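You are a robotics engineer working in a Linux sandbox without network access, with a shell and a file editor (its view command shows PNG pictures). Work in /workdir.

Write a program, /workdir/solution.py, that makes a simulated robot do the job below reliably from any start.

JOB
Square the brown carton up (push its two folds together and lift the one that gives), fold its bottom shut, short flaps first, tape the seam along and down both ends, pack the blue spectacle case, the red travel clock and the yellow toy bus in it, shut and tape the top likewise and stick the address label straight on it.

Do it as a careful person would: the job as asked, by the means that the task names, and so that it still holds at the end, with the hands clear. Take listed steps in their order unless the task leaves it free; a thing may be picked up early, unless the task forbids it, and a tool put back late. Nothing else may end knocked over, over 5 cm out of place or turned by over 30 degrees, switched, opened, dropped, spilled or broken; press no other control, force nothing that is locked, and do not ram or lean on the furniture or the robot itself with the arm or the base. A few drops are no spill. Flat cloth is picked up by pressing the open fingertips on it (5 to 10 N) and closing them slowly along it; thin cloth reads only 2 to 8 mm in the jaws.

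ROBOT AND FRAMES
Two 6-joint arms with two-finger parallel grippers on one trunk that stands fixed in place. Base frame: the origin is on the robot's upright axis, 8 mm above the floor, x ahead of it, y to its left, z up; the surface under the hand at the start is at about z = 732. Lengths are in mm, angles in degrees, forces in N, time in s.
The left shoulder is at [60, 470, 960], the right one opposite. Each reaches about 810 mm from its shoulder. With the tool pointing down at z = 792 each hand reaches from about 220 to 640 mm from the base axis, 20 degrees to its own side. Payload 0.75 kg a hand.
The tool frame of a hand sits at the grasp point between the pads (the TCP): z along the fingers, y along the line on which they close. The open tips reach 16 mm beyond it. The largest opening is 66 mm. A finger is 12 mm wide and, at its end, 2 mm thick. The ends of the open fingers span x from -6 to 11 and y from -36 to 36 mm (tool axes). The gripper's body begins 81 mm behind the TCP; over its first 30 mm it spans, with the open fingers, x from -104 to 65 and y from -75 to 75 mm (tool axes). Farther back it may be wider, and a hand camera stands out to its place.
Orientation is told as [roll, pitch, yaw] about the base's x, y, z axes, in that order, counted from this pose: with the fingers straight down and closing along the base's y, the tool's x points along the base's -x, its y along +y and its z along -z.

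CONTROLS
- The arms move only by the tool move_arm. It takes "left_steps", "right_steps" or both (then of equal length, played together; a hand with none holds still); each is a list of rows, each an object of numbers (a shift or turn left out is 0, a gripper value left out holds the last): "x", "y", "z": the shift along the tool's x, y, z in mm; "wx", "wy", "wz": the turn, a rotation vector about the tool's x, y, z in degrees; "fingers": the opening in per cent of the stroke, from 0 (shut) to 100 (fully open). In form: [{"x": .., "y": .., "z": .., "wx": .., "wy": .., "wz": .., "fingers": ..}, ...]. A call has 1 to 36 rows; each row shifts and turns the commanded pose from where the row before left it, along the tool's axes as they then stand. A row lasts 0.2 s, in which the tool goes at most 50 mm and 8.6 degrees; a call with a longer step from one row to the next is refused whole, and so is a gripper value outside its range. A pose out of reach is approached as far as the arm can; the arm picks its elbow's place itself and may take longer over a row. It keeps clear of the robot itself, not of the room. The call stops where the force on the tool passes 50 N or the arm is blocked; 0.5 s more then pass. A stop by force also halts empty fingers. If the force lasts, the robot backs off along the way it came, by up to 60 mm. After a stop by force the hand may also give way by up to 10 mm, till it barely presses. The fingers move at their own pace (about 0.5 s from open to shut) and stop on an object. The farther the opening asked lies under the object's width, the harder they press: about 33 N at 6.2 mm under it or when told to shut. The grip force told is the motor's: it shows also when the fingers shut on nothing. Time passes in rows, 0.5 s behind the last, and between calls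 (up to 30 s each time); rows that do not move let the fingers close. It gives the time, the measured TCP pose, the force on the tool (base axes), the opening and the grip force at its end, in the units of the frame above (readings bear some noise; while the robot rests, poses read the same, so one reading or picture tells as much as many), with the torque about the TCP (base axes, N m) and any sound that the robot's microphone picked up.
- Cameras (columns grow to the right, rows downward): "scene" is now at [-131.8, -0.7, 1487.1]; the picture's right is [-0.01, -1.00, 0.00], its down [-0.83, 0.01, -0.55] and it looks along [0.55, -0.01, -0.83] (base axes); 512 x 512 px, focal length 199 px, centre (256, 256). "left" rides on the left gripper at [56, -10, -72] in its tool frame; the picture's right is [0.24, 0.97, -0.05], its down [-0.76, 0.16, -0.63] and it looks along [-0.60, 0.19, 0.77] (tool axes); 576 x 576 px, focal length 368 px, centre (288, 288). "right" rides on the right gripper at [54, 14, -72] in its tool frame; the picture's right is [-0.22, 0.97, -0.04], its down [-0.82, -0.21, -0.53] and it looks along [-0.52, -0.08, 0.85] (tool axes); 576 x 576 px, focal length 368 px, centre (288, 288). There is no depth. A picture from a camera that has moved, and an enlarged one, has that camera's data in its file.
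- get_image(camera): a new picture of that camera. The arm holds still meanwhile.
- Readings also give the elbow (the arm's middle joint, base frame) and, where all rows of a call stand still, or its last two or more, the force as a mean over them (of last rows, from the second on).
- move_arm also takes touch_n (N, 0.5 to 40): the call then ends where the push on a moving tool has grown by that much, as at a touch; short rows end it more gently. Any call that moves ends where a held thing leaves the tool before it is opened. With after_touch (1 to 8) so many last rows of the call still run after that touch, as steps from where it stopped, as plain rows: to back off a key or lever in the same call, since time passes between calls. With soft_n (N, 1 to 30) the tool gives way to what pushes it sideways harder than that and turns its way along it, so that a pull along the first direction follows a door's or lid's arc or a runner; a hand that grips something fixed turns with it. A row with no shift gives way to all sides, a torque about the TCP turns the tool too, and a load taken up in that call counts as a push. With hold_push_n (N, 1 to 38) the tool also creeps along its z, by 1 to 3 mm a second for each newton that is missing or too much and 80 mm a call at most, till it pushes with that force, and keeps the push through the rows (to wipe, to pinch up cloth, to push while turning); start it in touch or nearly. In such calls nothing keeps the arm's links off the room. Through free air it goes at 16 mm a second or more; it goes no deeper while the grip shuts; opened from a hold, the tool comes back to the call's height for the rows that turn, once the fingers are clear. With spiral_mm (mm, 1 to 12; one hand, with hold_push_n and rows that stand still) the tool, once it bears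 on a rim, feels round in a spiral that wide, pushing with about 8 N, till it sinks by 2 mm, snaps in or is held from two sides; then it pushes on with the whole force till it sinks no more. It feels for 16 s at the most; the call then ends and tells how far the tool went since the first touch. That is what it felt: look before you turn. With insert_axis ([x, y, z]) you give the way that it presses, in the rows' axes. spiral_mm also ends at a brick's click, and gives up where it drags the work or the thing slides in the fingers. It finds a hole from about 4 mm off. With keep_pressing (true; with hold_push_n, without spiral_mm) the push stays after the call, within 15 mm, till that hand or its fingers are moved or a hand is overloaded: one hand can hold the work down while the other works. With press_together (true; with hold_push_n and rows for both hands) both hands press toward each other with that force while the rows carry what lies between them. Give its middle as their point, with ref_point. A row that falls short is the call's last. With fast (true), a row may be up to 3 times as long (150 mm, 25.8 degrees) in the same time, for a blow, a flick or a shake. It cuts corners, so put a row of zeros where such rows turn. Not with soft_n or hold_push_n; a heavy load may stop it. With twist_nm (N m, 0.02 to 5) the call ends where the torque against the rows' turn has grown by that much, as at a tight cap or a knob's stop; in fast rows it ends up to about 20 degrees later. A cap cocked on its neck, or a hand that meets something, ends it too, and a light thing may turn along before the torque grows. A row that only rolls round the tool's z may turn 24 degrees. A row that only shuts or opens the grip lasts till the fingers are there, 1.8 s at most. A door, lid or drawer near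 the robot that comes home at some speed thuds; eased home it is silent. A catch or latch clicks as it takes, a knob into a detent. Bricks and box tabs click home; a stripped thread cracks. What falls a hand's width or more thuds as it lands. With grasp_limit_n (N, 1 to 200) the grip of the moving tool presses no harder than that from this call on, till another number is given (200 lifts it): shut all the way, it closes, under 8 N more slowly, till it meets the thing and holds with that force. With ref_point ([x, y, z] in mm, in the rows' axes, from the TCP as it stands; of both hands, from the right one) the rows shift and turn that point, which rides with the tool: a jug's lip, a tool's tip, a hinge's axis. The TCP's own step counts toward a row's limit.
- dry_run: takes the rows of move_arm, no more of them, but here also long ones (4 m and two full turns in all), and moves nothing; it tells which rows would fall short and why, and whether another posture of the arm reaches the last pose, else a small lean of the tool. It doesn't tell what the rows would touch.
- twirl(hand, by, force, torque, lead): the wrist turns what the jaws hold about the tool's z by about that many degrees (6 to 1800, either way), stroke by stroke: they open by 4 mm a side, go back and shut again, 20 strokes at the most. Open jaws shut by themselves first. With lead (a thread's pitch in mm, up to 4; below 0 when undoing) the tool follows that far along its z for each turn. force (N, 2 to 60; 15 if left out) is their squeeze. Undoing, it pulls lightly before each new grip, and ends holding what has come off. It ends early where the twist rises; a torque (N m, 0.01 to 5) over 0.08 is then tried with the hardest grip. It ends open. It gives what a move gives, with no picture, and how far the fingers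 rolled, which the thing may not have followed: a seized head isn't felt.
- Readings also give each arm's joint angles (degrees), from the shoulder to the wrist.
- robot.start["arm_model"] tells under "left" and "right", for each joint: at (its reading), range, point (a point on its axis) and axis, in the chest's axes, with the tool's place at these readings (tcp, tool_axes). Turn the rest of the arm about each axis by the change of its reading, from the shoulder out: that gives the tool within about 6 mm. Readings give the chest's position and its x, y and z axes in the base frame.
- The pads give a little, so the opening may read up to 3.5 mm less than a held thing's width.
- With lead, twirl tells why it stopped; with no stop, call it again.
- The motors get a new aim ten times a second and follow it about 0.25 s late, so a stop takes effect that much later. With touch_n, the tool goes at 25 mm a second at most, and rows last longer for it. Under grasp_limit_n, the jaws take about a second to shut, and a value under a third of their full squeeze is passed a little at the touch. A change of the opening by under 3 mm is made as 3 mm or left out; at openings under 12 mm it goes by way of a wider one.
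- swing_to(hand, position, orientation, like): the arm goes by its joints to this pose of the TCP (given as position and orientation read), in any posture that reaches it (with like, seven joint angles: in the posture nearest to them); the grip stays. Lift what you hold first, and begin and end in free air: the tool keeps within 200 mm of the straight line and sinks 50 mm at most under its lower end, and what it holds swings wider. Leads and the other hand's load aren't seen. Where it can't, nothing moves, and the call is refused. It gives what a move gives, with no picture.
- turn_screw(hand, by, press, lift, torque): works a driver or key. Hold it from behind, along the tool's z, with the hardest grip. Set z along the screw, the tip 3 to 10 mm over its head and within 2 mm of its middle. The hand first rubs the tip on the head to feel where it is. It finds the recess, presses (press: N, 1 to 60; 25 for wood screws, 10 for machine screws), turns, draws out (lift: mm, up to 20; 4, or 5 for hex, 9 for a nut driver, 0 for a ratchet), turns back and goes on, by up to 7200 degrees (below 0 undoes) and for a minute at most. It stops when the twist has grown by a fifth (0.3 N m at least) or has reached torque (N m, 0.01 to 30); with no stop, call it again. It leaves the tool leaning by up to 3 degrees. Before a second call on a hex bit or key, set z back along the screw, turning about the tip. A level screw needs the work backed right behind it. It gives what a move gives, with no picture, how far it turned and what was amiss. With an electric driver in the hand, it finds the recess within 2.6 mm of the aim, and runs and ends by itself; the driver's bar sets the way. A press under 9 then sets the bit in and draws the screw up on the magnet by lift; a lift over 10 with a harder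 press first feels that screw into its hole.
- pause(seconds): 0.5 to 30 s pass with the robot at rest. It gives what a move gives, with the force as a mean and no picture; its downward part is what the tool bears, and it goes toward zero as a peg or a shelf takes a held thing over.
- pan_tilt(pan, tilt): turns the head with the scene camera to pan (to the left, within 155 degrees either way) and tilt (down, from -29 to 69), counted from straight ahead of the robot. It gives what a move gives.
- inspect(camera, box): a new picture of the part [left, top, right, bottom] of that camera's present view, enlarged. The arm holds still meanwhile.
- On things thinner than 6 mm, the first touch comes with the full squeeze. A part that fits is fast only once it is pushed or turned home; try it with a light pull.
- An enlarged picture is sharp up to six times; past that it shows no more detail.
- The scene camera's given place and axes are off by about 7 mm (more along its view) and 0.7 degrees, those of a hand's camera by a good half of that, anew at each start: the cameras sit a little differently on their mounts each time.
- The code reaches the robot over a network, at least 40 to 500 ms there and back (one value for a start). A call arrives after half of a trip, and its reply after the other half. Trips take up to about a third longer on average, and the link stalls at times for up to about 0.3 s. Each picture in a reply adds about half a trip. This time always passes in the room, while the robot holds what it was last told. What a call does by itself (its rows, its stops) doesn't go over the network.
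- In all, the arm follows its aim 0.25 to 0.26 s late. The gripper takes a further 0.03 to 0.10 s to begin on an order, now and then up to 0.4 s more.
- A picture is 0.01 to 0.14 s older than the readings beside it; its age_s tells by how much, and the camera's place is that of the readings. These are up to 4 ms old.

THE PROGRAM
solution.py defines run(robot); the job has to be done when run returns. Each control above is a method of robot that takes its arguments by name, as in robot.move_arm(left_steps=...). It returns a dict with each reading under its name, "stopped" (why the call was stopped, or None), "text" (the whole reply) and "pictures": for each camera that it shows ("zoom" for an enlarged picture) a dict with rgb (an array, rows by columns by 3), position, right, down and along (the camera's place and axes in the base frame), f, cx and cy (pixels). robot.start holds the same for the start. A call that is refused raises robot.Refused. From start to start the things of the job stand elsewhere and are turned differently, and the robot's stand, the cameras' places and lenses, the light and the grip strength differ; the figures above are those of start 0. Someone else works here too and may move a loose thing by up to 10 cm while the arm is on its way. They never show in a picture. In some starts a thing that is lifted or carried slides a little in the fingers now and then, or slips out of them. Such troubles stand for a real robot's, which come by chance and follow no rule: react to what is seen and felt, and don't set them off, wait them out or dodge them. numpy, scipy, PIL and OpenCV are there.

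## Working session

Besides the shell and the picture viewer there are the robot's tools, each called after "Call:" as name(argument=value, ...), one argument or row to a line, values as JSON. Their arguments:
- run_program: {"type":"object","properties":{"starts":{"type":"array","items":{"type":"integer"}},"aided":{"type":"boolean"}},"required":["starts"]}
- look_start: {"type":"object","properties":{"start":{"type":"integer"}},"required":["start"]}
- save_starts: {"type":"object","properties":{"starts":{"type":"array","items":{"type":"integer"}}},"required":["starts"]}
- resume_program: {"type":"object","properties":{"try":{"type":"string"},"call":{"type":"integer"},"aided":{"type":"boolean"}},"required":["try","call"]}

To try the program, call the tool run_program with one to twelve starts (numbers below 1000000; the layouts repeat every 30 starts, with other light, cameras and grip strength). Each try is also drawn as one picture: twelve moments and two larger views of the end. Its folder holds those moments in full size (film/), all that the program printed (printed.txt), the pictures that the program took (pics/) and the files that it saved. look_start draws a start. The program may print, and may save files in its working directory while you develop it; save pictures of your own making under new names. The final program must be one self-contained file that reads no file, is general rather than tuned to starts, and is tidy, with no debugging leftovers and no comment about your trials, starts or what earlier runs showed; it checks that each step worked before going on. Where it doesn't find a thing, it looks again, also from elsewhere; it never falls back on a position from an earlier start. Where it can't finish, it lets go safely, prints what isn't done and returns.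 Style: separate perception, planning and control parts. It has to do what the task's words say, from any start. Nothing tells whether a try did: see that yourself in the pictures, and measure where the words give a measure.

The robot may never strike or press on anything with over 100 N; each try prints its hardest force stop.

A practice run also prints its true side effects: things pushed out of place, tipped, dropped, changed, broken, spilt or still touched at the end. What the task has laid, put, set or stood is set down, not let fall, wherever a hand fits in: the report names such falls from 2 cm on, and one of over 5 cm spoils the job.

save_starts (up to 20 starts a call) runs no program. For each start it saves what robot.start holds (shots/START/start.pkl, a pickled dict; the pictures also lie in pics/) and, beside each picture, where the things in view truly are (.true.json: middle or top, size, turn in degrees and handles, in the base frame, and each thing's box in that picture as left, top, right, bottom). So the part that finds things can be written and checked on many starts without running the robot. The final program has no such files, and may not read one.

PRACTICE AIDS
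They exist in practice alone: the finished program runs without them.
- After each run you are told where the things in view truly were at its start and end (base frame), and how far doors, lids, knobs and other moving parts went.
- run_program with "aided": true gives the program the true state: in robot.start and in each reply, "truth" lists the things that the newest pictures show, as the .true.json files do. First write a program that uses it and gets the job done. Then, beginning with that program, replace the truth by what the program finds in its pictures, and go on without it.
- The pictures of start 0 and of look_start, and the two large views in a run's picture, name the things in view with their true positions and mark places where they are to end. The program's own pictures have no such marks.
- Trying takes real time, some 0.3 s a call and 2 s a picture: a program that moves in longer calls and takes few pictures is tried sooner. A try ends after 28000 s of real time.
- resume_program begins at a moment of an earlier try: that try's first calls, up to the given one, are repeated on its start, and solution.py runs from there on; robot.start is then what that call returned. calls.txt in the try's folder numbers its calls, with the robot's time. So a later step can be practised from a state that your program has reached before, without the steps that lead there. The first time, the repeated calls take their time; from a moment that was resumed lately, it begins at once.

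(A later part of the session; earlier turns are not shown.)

View /workdir/tmp/m.png

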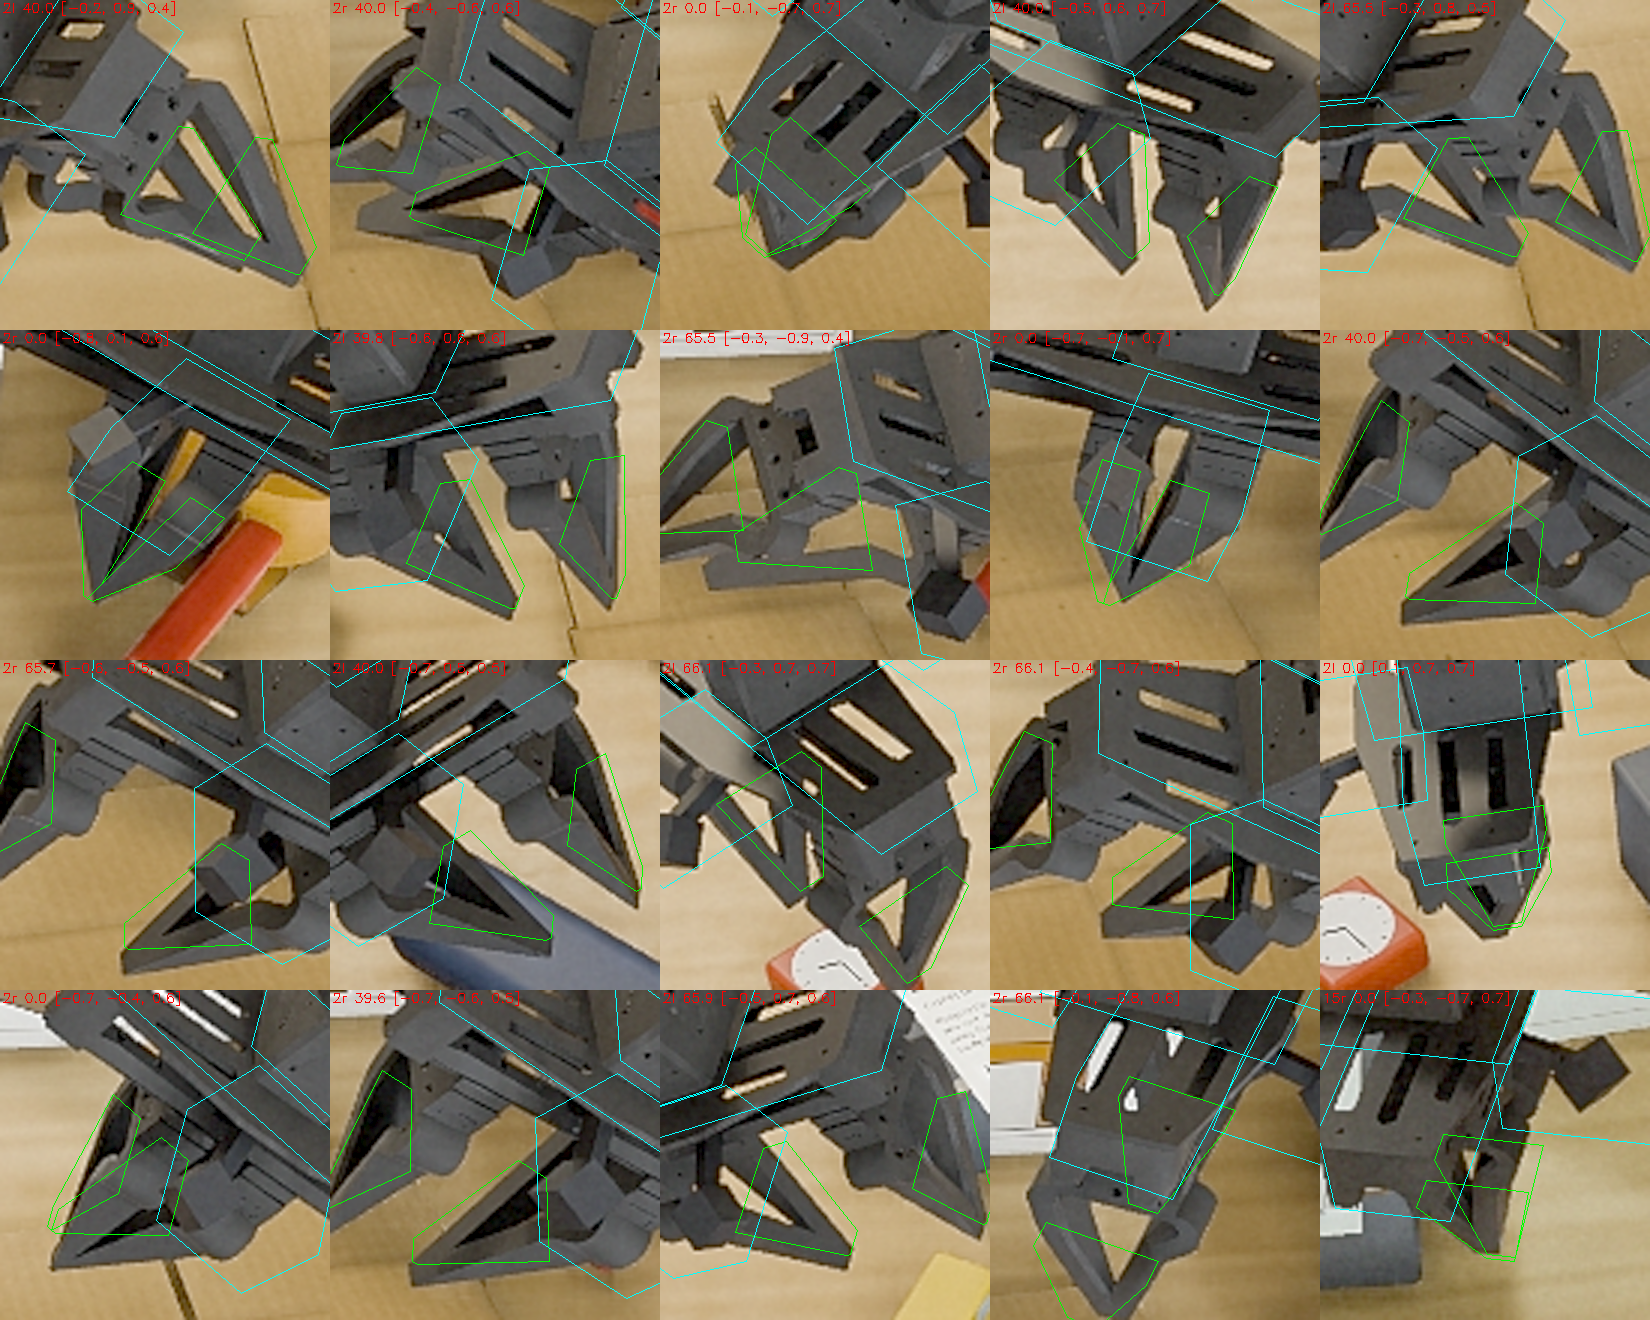

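```bash
cd /workdir; cat > src/c_picture.py <<'EOF'
# ======================================================================================
# Perception: pictures and calibration
# ======================================================================================

class Picture:
    """An image with its camera: x to the right, y down, z along the view."""

    def __init__(self, rgb, camera, focal, centre):
        self.rgb, self.camera, self.focal, self.centre = rgb, camera, focal, centre

    @classmethod
    def from_reply(cls, data):
        axes = Rotation.from_matrix(np.column_stack([data['right'], data['down'], data['along']]))
        camera = Pose(np.asarray(data['position'], float), axes.as_matrix())
        return cls(np.ascontiguousarray(data['rgb']), camera, data['f'], vec(data['cx'], data['cy']) - 0.5)

    def corrected(self, error):
        camera = Pose(self.camera.p + error[:3], from_rotvec(error[3:6]) @ self.camera.R)
        return Picture(self.rgb, camera, self.focal, self.centre)

    def project(self, points):
        local = self.camera.local(points)
        return self.centre + self.focal * local[..., :2] / np.maximum(local[..., 2:], 1.0)

    def on_level(self, pixels, height):
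        """Where the rays through pixels meet a level plane."""
        flat = (np.asarray(pixels, float) - self.centre) / self.focal
        rays = np.concatenate([flat, np.ones_like(flat[..., :1])], -1) @ self.camera.R.T
        return self.camera.p + rays * (height - self.camera.p[2]) / rays[..., 2:]

    def scale(self, point):
        """Pixels per mm at a point."""
        return self.focal / self.camera.local(point)[2]

    def holds(self, pixels, border=2):
        limit = vec(*self.rgb.shape[1::-1]) - 1 - border
        return np.all((pixels >= border) & (pixels <= limit), -1)

    def cover(self, solids, grow=0):
        """The mask of what convex solids, each given by its corners, cover in the picture."""
        mask = np.zeros(self.rgb.shape[:2], np.uint8)
        for corners in solids:
            pixels = np.clip(self.project(corners), -1e4, 1e4)
            cv2.fillConvexPoly(mask, cv2.convexHull(np.round(pixels * 8).astype(np.int32)), 1, shift=3)
        return grown(mask, grow)


def grown(mask, pixels):
    """A mask widened, or for a negative number narrowed, by some pixels."""
    size = 2 * int(round(abs(pixels))) + 1
    change = cv2.dilate if pixels > 0 else cv2.erode
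    return change(mask.astype(np.uint8), cv2.getStructuringElement(cv2.MORPH_ELLIPSE, (size, size))) > 0


def sample(image, pixels):
    """An image's values at fractional pixels."""
    flat = np.asarray(pixels, np.float32).reshape(-1, 2)
    padded = np.resize(flat, (len(flat) // 4096 + 1, min(len(flat) + 1, 4096), 2))
    values = cv2.remap(image.astype(np.float32), padded, None, cv2.INTER_LINEAR, borderMode=cv2.BORDER_REPLICATE)
    return values.reshape(-1, *image.shape[2:])[:len(flat)].reshape(np.shape(pixels)[:-1] + image.shape[2:])


def grid(*ranges):
    return np.stack(np.meshgrid(*ranges, indexing='ij'), -1).reshape(-1, len(ranges))


def steps(reach, step):
    """Values from -reach to reach."""
    count = int(round(reach / step))
    return np.arange(-count, count + 1) * float(step)


def finger_outline(picture, tool, width):
    """Points (tool axes) on the free outline of the fingertips, with their outward normals in the picture."""
    points, normals = [], []
    body = [tool.at(box_corners(*block)) for block in HAND_BLOCKS[:3]]
    for side in (1, -1):
        hull = finger_hull(width, side, 28)
        pixels = picture.project(tool.at(hull))
        order = cv2.convexHull(pixels.astype(np.float32), returnPoints=False).ravel()
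        others = picture.cover(body + [tool.at(finger_hull(width, -side, 65))], 2)
        for a, b in zip(order, np.roll(order, -1)):
            along = pixels[b] - pixels[a]
            if max(hull[a, 2], hull[b, 2]) < TIP or norm(along) < 3:
                continue
            normal = unit((along[1], -along[0]))
            normal *= np.sign(normal @ (pixels[a] - pixels.mean(0)))
            for share in np.linspace(0, 1, int(norm(along) / 2) + 2)[1:-1]:
                pixel = pixels[a] + share * along
                if picture.holds(pixel, 20) and not sample(others, pixel + normal):
                    points.append(hull[a] + share * (hull[b] - hull[a]))
                    normals.append(normal)
    return np.array(points), np.array(normals)


def find_fingers(picture, tool, width, reach=28):
    """Match the outline of the dark fingers; gives its points, their pixels and normals, or None."""
    points, normals = finger_outline(picture, tool, width)
    if len(points) < 20:
        return None
    bright = cv2.GaussianBlur(picture.rgb.max(2).astype(np.float32), (0, 0), 0.7)
    level = np.log(bright + 12)
    pixels = picture.project(tool.at(points))
    span = steps(reach * picture.scale(tool.p), 1)
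    shifts = grid(span, span)
    moved = pixels + shifts[:, None]
    score = np.clip(sample(level, moved + 1.5 * normals) - sample(level, moved - 1.5 * normals), -0.4, 0.4).mean(1)
    if score.max() < 0.27:
        return None
    pixels = moved[score.argmax()]
    profile = sample(bright, pixels[:, None] + normals[:, None] * steps(2.5, 0.5)[:, None])
    inside, outside = profile[:, :3].mean(1), profile[:, -3:].mean(1)
    clear = outside > 1.5 * inside + 10
    dark_share = ((outside - profile.mean(1))[clear] / (outside - inside)[clear]).clip(0, 1)
    pixels = pixels[clear] + normals[clear] * (5.5 * (dark_share - 0.5))[:, None]
    return (points[clear], pixels, normals[clear]) if clear.sum() >= 14 else None


class Calibration:
    """The errors of the scene camera's mounting and of the joints' zeros, and the table's height.

    They are fitted to the fingertips as seen in pictures and to touches on the table."""

    SPREAD = np.concatenate([[7, 7, 7, 0.7, 0.7, 0.7], [1, 0.7, 0.7, 2, 2, 2] * 2])

    def __init__(self):
        self.errors = np.zeros(18)
        self.table = None
        self.sightings, self.touches = [], []

    @property
    def camera(self):
        return self.errors[:6]

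    def joints(self, side, errors=None):
        errors = self.errors if errors is None else errors
        return errors[6:12] if side == 'left' else errors[12:18]

    def see_fingers(self, picture, side, q, width):
        tool = Kinematics(side).forward(q + self.joints(side))
        found = find_fingers(picture.corrected(self.camera), tool, width)
        if found is not None:
            self.sightings.append((Picture(None, picture.camera, picture.focal, picture.centre), side, q, *found))
        return found is not None

    def _tip_heights(self, errors):
        heights = []
        for side, q in self.touches:
            tool = Kinematics(side).forward(q + self.joints(side, errors))
            heights.append(tool.at(np.vstack([finger_hull(0, s, 20) for s in (1, -1)]))[:, 2].min())
        return np.array(heights)

    def _misfit(self, errors):
        parts = [errors / self.SPREAD * 0.5]
        for picture, side, q, points, pixels, normals in self.sightings:
            tool = Kinematics(side).forward(q + self.joints(side, errors))
            off = ((picture.corrected(errors).project(tool.at(points)) - pixels) * normals).sum(1)
            parts.append(off / picture.scale(tool.p) * np.sqrt(8 / len(off)))
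        if self.touches:
            heights = self._tip_heights(errors)
            parts.append(heights - heights.mean())
        return np.concatenate(parts)

    def solve(self):
        self.errors = least_squares(self._misfit, self.errors, loss='soft_l1', f_scale=0.7, x_scale=self.SPREAD).x
        if self.touches:
            self.table = float(np.median(self._tip_heights(self.errors)))


EOF
cat > dev/caltest.py <<'EOF'
import sys,time; sys.path.insert(0,'/workdir/dev')
from lib import *
from maps import tr
for st in (2,15):
  C=Calibration(); t=time.time(); n=0
  for r in json.load(open(f'runs/045_start{st}/rec.json')):
    if r['tag'][0]!='c': continue
    p=Picture.from_reply(pickle.load(open(f"runs/045_start{st}/{r['tag']}.pkl",'rb'))); T=Pose(np.array(r['position']),R_from_rpy(r['orientation']))
    q=Kinematics(r['h']).inverse(T,six(r['joint angles'])); n+=1
    C.see_fingers(p,r['h'],q,r['gripper_width'])
  C.solve(); print(st,len(C.sightings),n,C.errors,time.time()-t)
  for picture, side, q, points, pixels, normals in C.sightings:
      tool = Kinematics(side).forward(q + C.joints(side))
      off = ((picture.corrected(C.errors).project(tool.at(points)) - pixels) * normals).sum(1)
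      x=np.linalg.lstsq(np.column_stack([normals,np.ones(len(off))]),off,rcond=None)[0]
      print(side[0],len(off),'%.1f'%off.std(),f1(x),end=' | ')
  print()
  T=tr(st); ims=[]
  for f in ('bgL','bgC'):
    p=Picture.from_reply(pickle.load(open(f"runs/045_start{st}/{f}.pkl",'rb'))); im=cv2.resize(p.rgb,None,fx=2,fy=2)
    for pp,col in ((p,(255,0,0)),(p.corrected(C.errors),(0,255,0))):
      L=T['address label']; P=upright(*L['centre'],L['yaw']).at([(38,57,0),(38,-57,0),(-38,-57,0),(-38,57,0)])
      cv2.polylines(im,[np.round((pp.project(P)*2+.5)*8).astype(np.int32)],True,col,1,cv2.LINE_AA,3)
      L=T['brown carton']; P=upright(*L['centre'],L['yaw']).at([(-105,120.5,5),(245,120.5,10),(245,-120.5,10),(-105,-120.5,5)])
      cv2.polylines(im,[np.round((pp.project(P)*2+.5)*8).astype(np.int32)],True,col,1,cv2.LINE_AA,3)
    ims.append(im[100:800])
  if st==2: montage(ims,2)
EOF
python3 dev/caltest.py
```

```text
2 27 36 [-7.81  3.24  0.02  0.26 -0.4  -1.47  0.86  0.18 -0.29 -0.75  0.12  0.8   0.96 -0.95  0.8  -3.51  3.14  3.17] 0.908841609954834
l 36 0.5 [-0.1, -0.7, 1.0] | r 36 0.3 [0.7, -0.3, 0.2] | l 35 0.4 [-0.1, -0.8, 0.6] | r 37 0.8 [1.8, -1.3, 0.6] | l 49 0.4 [-0.5, -0.9, 0.7] | r 40 1.0 [0.8, -3.6, 1.3] | l 46 0.5 [-0.8, -1.1, 0.7] | r 27 0.5 [1.6, -1.1, 0.8] | r 22 0.4 [-0.1, 0.9, -0.2] | l 56 0.5 [-0.9, -1.0, 0.8] | r 20 0.7 [3.0, -1.8, 1.2] | l 34 0.9 [-0.1, -2.6, 0.4] | r 32 0.6 [0.7, -0.9, 0.9] | r 23 0.7 [0.5, 0.7, -0.0] | l 38 0.3 [0.1, 0.5, 0.4] | r 53 0.6 [0.8, -0.2, 0.8] | r 53 0.8 [-0.4, -0.4, 0.7] | l 16 0.6 [-0.8, 0.2, -0.2] | l 54 0.6 [-1.6, -1.2, 0.8] | r 22 0.3 [-0.3, 0.7, -0.4] | l 44 1.1 [0.6, -2.1, 1.2] | r 44 0.6 [1.4, -0.7, 0.7] | r 25 0.4 [0.3, 0.1, -0.3] | l 36 0.3 [0.3, -0.7, 0.3] | r 54 1.0 [1.3, 0.2, 0.7] | l 48 0.5 [-1.1, -1.1, 0.7] |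 r 21 2.2 [-3.1, -0.5, 0.4] | 
15 22 36 [ -1.87 -10.2  -10.81   0.59   0.04  -0.56   1.21  -0.82   1.85  -2.69  -0.73   2.62  -0.21  -0.95   1.3    2.06  -0.17  -0.16] 0.649695873260498
l 24 1.4 [-1.2, 1.2, 0.3] | l 45 0.4 [-0.6, -1.1, 0.7] | r 50 0.5 [-0.3, -0.7, 0.5] | r 47 0.8 [-0.6, -0.6, 0.2] | l 25 0.7 [-1.2, -0.1, 0.3] | r 49 0.8 [0.6, 0.6, 0.3] | l 50 0.8 [-1.4, -1.2, 0.2] | r 25 0.8 [2.9, -1.7, 0.9] | r 25 0.3 [-0.2, -0.3, 0.1] | r 42 0.7 [1.2, -0.4, 0.1] | l 52 0.8 [0.4, -0.8, 0.1] | r 20 0.1 [-0.0, 0.2, 0.3] | l 47 0.3 [-0.2, -0.1, 0.2] | r 37 1.0 [-0.3, -2.8, 0.4] | l 44 0.9 [1.0, 0.1, 0.2] | r 22 0.4 [-0.9, -1.6, 1.5] | l 31 0.9 [0.1, -2.5, 0.9] | r 43 0.4 [-0.1, 0.3, 0.1] | r 23 0.4 [0.2, -0.5, 0.5] | l 51 0.8 [-1.8, -0.4, 0.8] | l 27 0.6 [0.1, -0.7, 0.4] | r 34 0.7 [-0.0, -1.1, 0.4] | 
```

View /workdir/tmp/m.png

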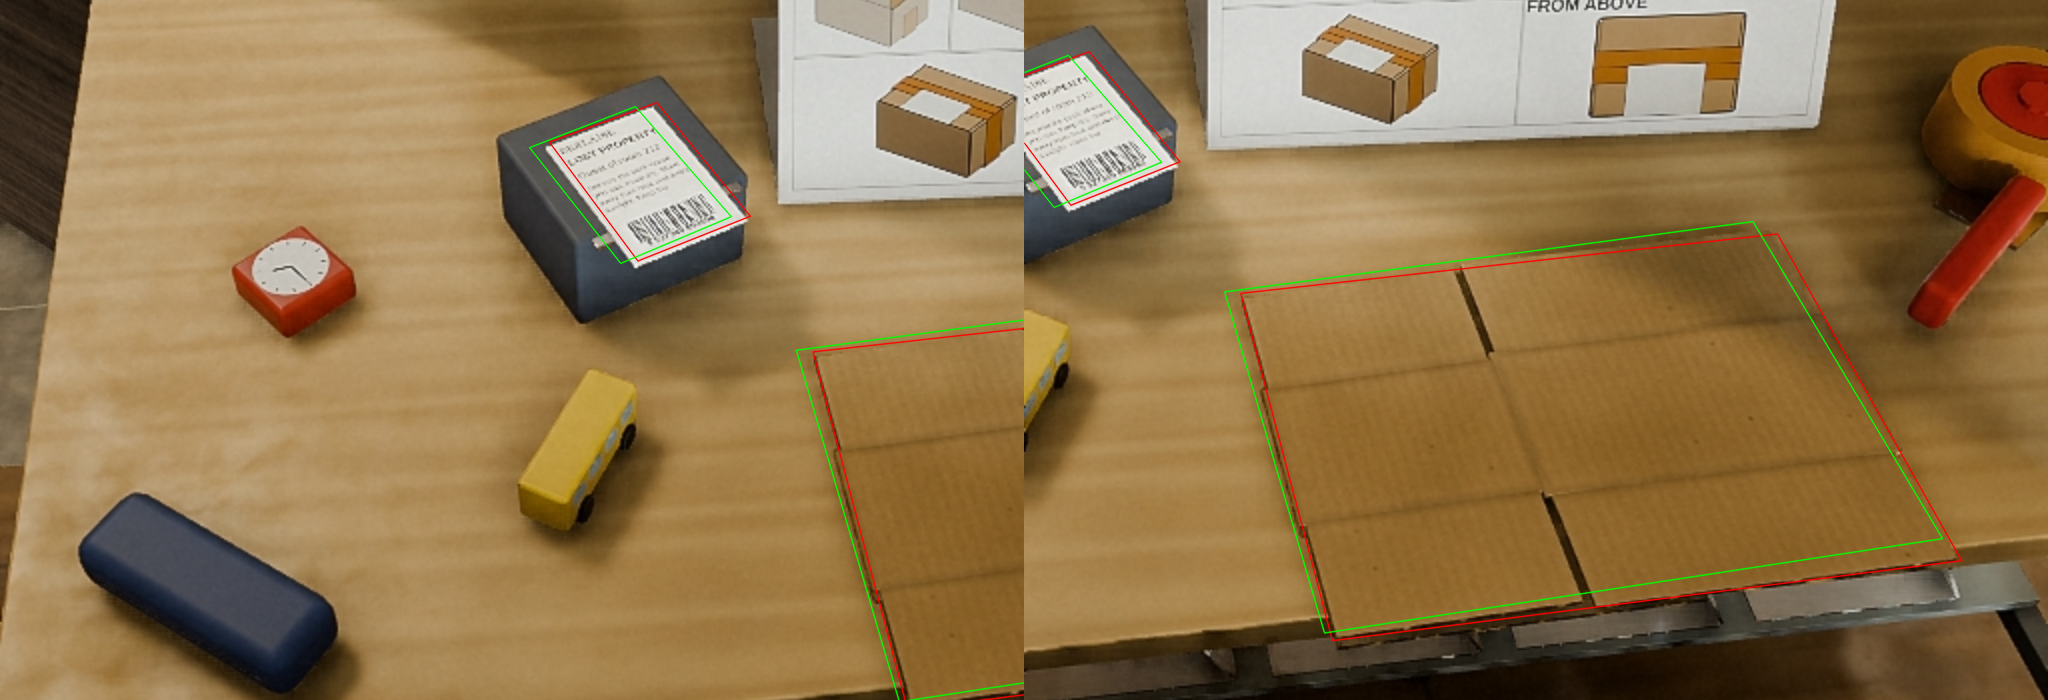

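```bash
cd /workdir; cat > dev/calfit.py <<'EOF'
import sys,time; sys.path.insert(0,'/workdir/dev')
from lib import *
import lib
S=[]
for i,st in enumerate((2,15)):
  C=Calibration(); last={}; mv={}
  for r in json.load(open(f'runs/045_start{st}/rec.json')):
    h=r['h']; K=Kinematics(h); cp=Pose(np.array(r['cp']),np.array(r['cR'])); qc=K.inverse(cp,six(r['joint angles']))
    if r['tag']=='move': mv[h]=np.clip((qc-K.inverse(last[h].toward(cp,0.85),qc))/0.3,-1,1)
    if r['tag']=='swing' and h in last: mv[h]=np.sign(qc-K.inverse(last[h]))
    last[h]=cp
    if r['tag'][0]!='c': continue
    p=Picture.from_reply(pickle.load(open(f"runs/045_start{st}/{r['tag']}.pkl",'rb'))); T=Pose(np.array(r['position']),R_from_rpy(r['orientation']))
    q=K.inverse(T,six(r['joint angles']))
    v=unit(T.p-p.camera.p)@T.R
    if r['gripper_width']>20 and C.see_fingers(p,h,q,r['gripper_width']) and len(C.sightings[-1][3])>=30:
        pic,side,q,pts,px,nr=C.sightings[-1]; w=r['gripper_width']
        g=K.lead(q,0*q,np.zeros(3))/np.where(SAG>0,SAG,1)
        S.append((i,pic,side,q,pts,px,nr,w,mv[h],g))
print(len(S))
def shape(pts,w,x):
    back=16-pts[:,2]; o=pts.copy(); sg=np.sign(pts[:,1])
    fx=(pts[:,0]-(-5-0.4*back))/(10.5+0.66*back); yi=back*2/28; fy=(np.abs(pts[:,1])-w/2-yi)/(2+0.4*back-yi); b=back/28
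    o[:,0]+=(1-fx)*(x[0]*(1-b)+x[1]*b)+fx*(x[2]*(1-b)+x[3]*b)
    o[:,1]+=sg*((1-fy)*(x[4]*(1-b)+x[5]*b)+fy*(x[6]*(1-b)+(x[7]*fx+x[9]*(1-fx))*b))
    o[:,2]+=x[8]*(1-b); return o
def res(x,use,detail=False):
    parts=[x[:18]/Calibration.SPREAD*.3,x[18:36]/Calibration.SPREAD*.3,x[36:]*0.1]; out=[]
    for i,pic,side,q,pts,px,nr,w,mv,g in S:
        e=x[18*i:18*i+18]; dq=e[6:12] if side=='left' else e[12:18]
        dq=dq+use[0]*x[46:52]*mv+use[1]*x[52:58]*g*[1,.1,.2,1,1,1]+use[2]*x[58:64]*np.sign(g)*[0,0,0,1,1,1]
        t=Kinematics(side).forward(q+dq)
        off=((pic.corrected(e).project(t.at(shape(pts,w,x[36:46])))-px)*nr).sum(1)/pic.scale(t.p)
        parts.append(off*np.sqrt(8/len(off))); out.append(off)
    return out if detail else np.concatenate(parts)
for use in ((0,0,0),(1,0,0),(0,1,0),(0,0,1),(1,1,1)):
    s=least_squares(res,np.zeros(64),args=(use,),loss='soft_l1',f_scale=0.4); x=s.x
    o=res(x,use,True); print(use,'cost %.1f'%s.cost,'rms %.2f'%np.concatenate(o).std(),'med %.2f'%np.median(np.abs(np.concatenate(o))))
    print('  ',f1(x[:18]),'\n  ',f1(x[18:36]),'\n   shape',f1(x[36:46]),x[46:52],x[52:58],x[58:])
EOF
python3 dev/calfit.py
```

```text
33
(0, 0, 0) cost 25.1 rms 0.48 med 0.24
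   [-6.2, 2.9, 3.5, 0.2, -0.1, -1.3, 1.0, -0.4, -0.1, -0.0, 0.3, 0.1, 0.4, 0.3, -0.1, -3.0, 3.7, 2.2] 
   [2.8, -5.4, -8.7, 0.4, 0.4, -1.0, 1.0, -0.1, 0.6, -2.4, 0.0, 1.1, -0.7, -0.1, 0.7, 2.4, 0.2, -1.7] 
   shape [3.4, 3.7, 2.7, 1.7, -0.0, 0.9, -0.4, 0.3, -0.6, -0.7] [0. 0. 0. 0. 0. 0.] [0. 0. 0. 0. 0. 0.] [0. 0. 0. 0. 0. 0.]
(1, 0, 0) cost 22.9 rms 0.45 med 0.23
   [-8.5, 4.5, 4.1, 0.1, -0.2, -1.3, 1.0, -0.6, 0.1, 0.0, 0.5, 0.1, 0.4, 0.2, -0.1, -2.9, 3.7, 2.2] 
   [-1.1, -4.1, -10.4, 0.3, 0.0, -1.0, 1.0, -0.1, 0.6, -2.3, 0.1, 1.0, -0.8, -0.1, 0.7, 2.5, 0.3, -1.9] 
   shape [3.5, 3.8, 2.8, 1.9, -0.0, 0.9, -0.4, 0.3, -0.8, -0.8] [ 0.02  0.04  0.04 -0.05  0.07  0.07] [0. 0. 0. 0. 0. 0.] [0. 0. 0. 0. 0. 0.]
(0, 1, 0) cost 23.3 rms 0.46 med 0.24
   [-8.1, 3.9, 2.2, 0.2, -0.2, -1.4, 1.0, -0.6, -0.3, -0.0, 0.4, 0.2, 0.4, 0.3, -0.3, -2.9, 3.6, 2.4] 
   [-2.7, -6.1, -12.1, 0.4, -0.1, -1.0, 1.2, -0.4, 0.3, -2.4, 0.2, 1.3, -0.8, -0.7, 0.8, 2.6, 0.1, -1.8] 
   shape [3.0, 3.3, 2.4, 1.7, -0.1, 0.9, -0.4, 0.4, -0.1, -0.4] [-0.  0. -0. -0.  0. -0.] [-0.   -0.07 -0.42 -1.24  0.32  0.  ] [0. 0. 0. 0. 0. 0.]
(0, 0, 1) cost 23.1 rms 0.46 med 0.23
   [-8.8, 1.6, 2.5, 0.3, -0.3, -1.2, 1.0, -0.5, -0.0, -0.0, 0.4, 0.2, 0.5, 0.0, 0.1, -3.0, 3.6, 2.3] 
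   [3.3, -4.8, -7.7, 0.3, 0.5, -0.9, 0.9, -0.0, 0.7, -2.3, 0.2, 1.2, -0.7, -0.1, 0.7, 2.5, 0.2, -1.5] 
   shape [3.1, 3.3, 2.5, 1.7, -0.0, 0.9, -0.4, 0.4, -0.2, -0.5] [ 0.  0.  0. -0. -0.  0.] [ 0. -0. -0. -0.  0.  0.] [ 0.   -0.    0.   -0.14  0.04  0.  ]
(1, 1, 1) cost 19.6 rms 0.41 med 0.21
   [-14.3, 3.4, 0.8, 0.2, -0.6, -1.2, 1.1, -0.9, 0.3, -0.2, 0.4, 0.4, 0.6, -0.3, 0.3, -2.8, 3.3, 2.5] 
   [-3.7, -3.4, -11.9, 0.2, -0.1, -1.1, 1.0, -0.2, 0.7, -2.4, -0.1, 1.1, -1.0, -0.4, 0.9, 2.6, 0.1, -1.8] 
   shape [3.2, 3.1, 2.6, 2.3, 0.1, 1.0, -0.4, 1.0, 1.2, 0.0] [ 0.06  0.02  0.04 -0.01  0.06  0.13] [ 0.   -0.11 -0.1  -1.07 -0.46  0.  ] [-0.   -0.   -0.   -0.15  0.03  0.  ]
```

```bash
cd /workdir; python3 dev/ident2.py | grep -E "left|right|joints" | cut -c1-200; python3 - <<'EOF'
import re
s=open('src/b_robot.py').read()
s=s.replace("for x in (-5 - 0.40 * back, 5.5 + 0.26 * back):","for x in (-1.7 - 0.39 * back, 8.2 + 0.23 * back):")
s=s.replace("for y in (max(0.0, 0.25 * (back - 20)), 2 + 0.40 * back):","for y in (0.1 * back, 1.7 + 0.41 * back):")
s=s.replace("TIP = 16.0\n","TIP = vec(3.2, 0, 16)                               # the middle of the fingertips, in tool axes\n")
s=s.replace("np.asarray(tip, float) - TIP * axes[:, 2]","np.asarray(tip, float) - axes @ TIP").replace("TIP - back","TIP[2] - back").replace("tool.at((0, 0, TIP))","tool.at(TIP)")
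open('src/b_robot.py','w').write(s)
s=open('src/c_picture.py').read()
s=s.replace("< TIP or","< TIP[2] or")
open('src/c_picture.py','w').write(s)
EOF
cat > dev/calfit2.py <<'EOF'
import sys,time; sys.path.insert(0,'/workdir/dev')
from lib import *
from maps import tr
def label_px(p,L):
    c=p.project(L['centre']); m=(p.rgb.min(2)>150).astype(np.uint8); m=cv2.morphologyEx(m,cv2.MORPH_CLOSE,np.ones((5,5)))
    cs=cv2.findContours(m,cv2.RETR_EXTERNAL,cv2.CHAIN_APPROX_NONE)[0]; k=[k for k in cs if cv2.pointPolygonTest(k,tuple(map(float,c)),False)>0][0]
    return k[:,0].astype(float)
for st in (2,15):
 for sub in (None,0,1):
  C=Calibration(); n=0
  for r in json.load(open(f'runs/045_start{st}/rec.json')):
    if r['tag'][0]!='c' or r['gripper_width']<20: continue
    n+=1
    if sub is not None and (n-1)//2%2!=sub: continue
    p=Picture.from_reply(pickle.load(open(f"runs/045_start{st}/{r['tag']}.pkl",'rb'))); T=Pose(np.array(r['position']),R_from_rpy(r['orientation']))
    q=Kinematics(r['h']).inverse(T,six(r['joint angles']))
    if C.see_fingers(p,r['h'],q,r['gripper_width']) and len(C.sightings[-1][3])<30: C.sightings.pop()
  C.solve(); print(st,len(C.sightings),f1(C.errors))
  p=Picture.from_reply(pickle.load(open(f"runs/045_start{st}/bg0.pkl",'rb'))); L=tr(st)['address label']; px=label_px(p,L)
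  for pp in (p,p.corrected(C.errors)):
      print('   label err',f1(cv2.minAreaRect(pp.on_level(px,L['centre'][2])[:,:2].astype(np.float32))[0]-np.array(L['centre'][:2])),end='')
  print()
EOF
python3 dev/calfit2.py
```

```text
left 22
tool+joints [3.97, 0.3, 4.73, 0.72, 0.21, 0.05, -2.52, -0.09] rms [0.3 0.6 0.8] max 1.7331537803491068
right 22
tool+joints [-4.17, 0.12, 5.65, -1.05, -0.34, 0.47, 2.29, 0.19] rms [0.9 0.7 0.4] max 1.9903613963753264
2 19 [-4.6, 5.6, 3.1, 0.0, -0.0, -1.3, 0.8, -0.2, -0.0, -0.0, 0.1, -0.1, 0.4, 0.3, -0.2, -3.1, 3.6, 2.6]
   label err [-7.5, 6.5]   label err [-7.1, -3.6]
2 10 [-1.1, 8.3, 2.7, -0.0, 0.3, -1.4, 0.6, 0.2, 0.2, -0.0, -0.1, -0.1, 1.0, 0.4, -0.0, -3.5, 3.2, 3.5]
   label err [-7.5, 6.5]   label err [-12.7, -3.0]
2 9 [-2.9, 2.4, 5.1, 0.3, 0.1, -1.3, 0.7, -0.2, -0.3, -0.1, 0.3, 0.1, 0.2, 0.5, -0.1, -2.8, 3.0, 2.5]
   label err [-7.5, 6.5]   label err [-5.9, -3.4]
15 13 [-0.2, -4.9, -7.4, 0.3, 0.2, -0.9, 0.9, -0.4, 0.9, -2.6, -0.1, 1.4, -0.6, -0.3, 0.7, 2.3, 0.2, -1.1]
   label err [12.4, 18.8]   label err [-2.4, 9.2]
15 7 [3.6, -3.5, -8.4, 0.1, 0.4, -0.8, 0.5, 0.5, 0.5, -2.5, -0.0, 1.3, -0.6, 0.1, 0.2, 2.0, 0.2, -0.7]
   label err [12.4, 18.8]   label err [-3.4, 10.2]
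15 6 [-0.5, -4.1, -4.2, 0.4, 0.2, -0.7, 0.4, -0.9, 0.5, -1.0, 1.6, 0.4, -0.5, -0.3, -0.0, 2.2, 0.8, -1.0]
   label err [12.4, 18.8]   label err [1.2, 11.9]
```

```bash
cd /workdir; cat > dev/calfit2.py <<'EOF'
import sys,time; sys.path.insert(0,'/workdir/dev')
from lib import *
from maps import tr
def label_shift(p,L):
    F=upright(*L['centre'],L['yaw']); t=np.linspace(-1,1,15)
    P=np.array([(s*38,54*a,0) for s in(1,-1) for a in t]+[(35*a,s*57,0) for s in(1,-1) for a in t]); N=np.array([(s,0,0) for s in(1,-1) for a in t]+[(0,s,0) for s in(1,-1) for a in t])
    g=p.rgb.min(2); d=grid(steps(25,.5),steps(25,.5),[0])
    sc=(sample(g,p.project(F.at(P-1.5*N)+d[:,None]))-sample(g,p.project(F.at(P+1.5*N)+d[:,None]))).mean(1); return d[sc.argmax()][:2]
for st in (2,15):
  C=Calibration(); n=0
  for r in json.load(open(f'runs/045_start{st}/rec.json')):
    if r['tag'][0]!='c' or r['gripper_width']<20: continue
    p=Picture.from_reply(pickle.load(open(f"runs/045_start{st}/{r['tag']}.pkl",'rb'))); T=Pose(np.array(r['position']),R_from_rpy(r['orientation']))
    q=Kinematics(r['h']).inverse(T,six(r['joint angles']))
    if n<4: print(q-six(r['joint angles'])); n+=1
    if C.see_fingers(p,r['h'],q,r['gripper_width']) and len(C.sightings[-1][3])<30: C.sightings.pop()
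  C.solve(); print(st,len(C.sightings),f1(C.errors)); L=tr(st)['address label']
  for f in ('bg0','bgL','c06','c10'):
    p=Picture.from_reply(pickle.load(open(f"runs/045_start{st}/{f}.pkl",'rb')))
    print(f,p.rgb.shape,p.focal,p.centre,label_shift(p,L),label_shift(p.corrected(C.errors),L))
s=pickle.load(open('shots/2/start.pkl','rb')); print(s['chest position'],s['chest axes']); print(s['arm_model']['left'])
for st in range(0,30,3):
    s=pickle.load(open(f'shots/{st}/start.pkl','rb')); print(s['chest position'],s['chest axes'][0],end='|')
EOF
python3 dev/calfit2.py
```

```text
[ 0.04 -0.08  0.09  0.05 -0.07 -0.08]
[ 0.01 -0.09  0.05  0.22 -0.05 -0.16]
[ 0.01 -0.11  0.08 -0.01 -0.01  0.08]
[-0.03 -0.12  0.15 -0.04 -0.03  0.11]
2 19 [-4.6, 5.6, 3.1, 0.0, -0.0, -1.3, 0.8, -0.2, -0.0, -0.0, 0.1, -0.1, 0.4, 0.3, -0.2, -3.1, 3.6, 2.6]
bg0 (512, 512, 3) 401.9 [191.3 237.3] [-5.   1.5] [-5. -9.]
bgL (512, 512, 3) 813.0 [313.7 228.3] [-4.5  1.5] [-4.5 -8.5]
c06 (512, 512, 3) 715.4 [197.5 218. ] [-4.5  1.5] [-4.5 -9. ]
c10 (512, 512, 3) 662.4 [ 12.1 247.6] [-3.   1.5] [-3. -9.]
[ 0.06 -0.12  0.12 -0.12 -0.09  0.18]
[ 0.06 -0.09  0.11 -0.02 -0.06  0.09]
[ 0.03 -0.12  0.15  0.02 -0.11  0.04]
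[ 0.09 -0.11  0.08 -0.12 -0.08  0.28]
15 13 [-0.2, -4.9, -7.4, 0.3, 0.2, -0.9, 0.9, -0.4, 0.9, -2.6, -0.1, 1.4, -0.6, -0.3, 0.7, 2.3, 0.2, -1.1]
bg0 (512, 512, 3) 399.9 [329.5 277.1] [ 7.5 13. ] [-5.   3.5]
bgL (512, 512, 3) 754.4 [575.5 236.6] [ 8.5 14. ] [-4.5  4. ]
c06 (512, 512, 3) 677.4 [412.2 310.4] [ 9.  14.5] [-5.  4.]
c10 (512, 512, 3) 684.4 [371.6 330.7] [ 8.5 14. ] [-4.5  4. ]
[-0.0, -0.1, 960.1] [[1.0, 0.0, 0.0], [0.0, 1.0, 0.0], [0.0, 0.0, 1.0]]
{'at': [51.37, 13.87, 0.01, 77.91, 0.01, 89.53, 51.12], 'range': [[-175.0, 175.0], [-104.0, 70.0], [0.0, 0.0], [2.0, 178.0], [-175.0, 175.0], [-105.0, 126.0], [-175.0, 175.0]], 'point': [[60.0, 470.0, -48.1], [60.0, 470.0, 0.0], [60.0, 470.0, 0.0], [141.0, 368.7, 277.0], [265.8, 212.5, 270.8], [328.2, 134.4, 267.6], [326.7, 136.3, 162.9]], 'axis': [[0.0, 0.0, -1.0], [0.7812, 0.6243, 0.0], [0.0, 0.0, 0.0], [0.7812, 0.6243, 0.0], [-0.624, 0.7808, 0.0311], [0.7812, 0.6243, -0.0001], [0.0144, -0.0178, 0.9997]], 'slides': [False, False, False, False, False, False, False], 'tcp': [325.4, 138.0, 68.0], 'tool_axes': [[-0.9999, 0.0034, 0.0136], [0.0037, 0.9998, 0.0178], [-0.0136, 0.0178, -0.9998]]}
[0.1, -0.1, 960.0] [1.0, -0.0003, 0.0]|[-0.1, 0.3, 960.1] [1.0, 0.0, 0.0]|[-0.1, 0.1, 960.0] [1.0, -0.0002, 0.0]|[-0.0, -0.3, 960.0] [1.0, 0.0, 0.0]|[-0.0, 0.0, 960.0] [1.0, -0.0004, 0.0]|[-0.2, -0.2, 960.0] [1.0, 0.0, 0.0]|[0.1, -0.0, 960.1] [1.0, -0.0005, 0.0]|[0.0, 0.2, 960.1] [1.0, -0.0002, 0.0]|[0.1, -0.2, 960.2] [1.0, -0.0001, 0.0]|[-0.1, 0.1, 960.0] [1.0, 0.0, 0.0]|
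```

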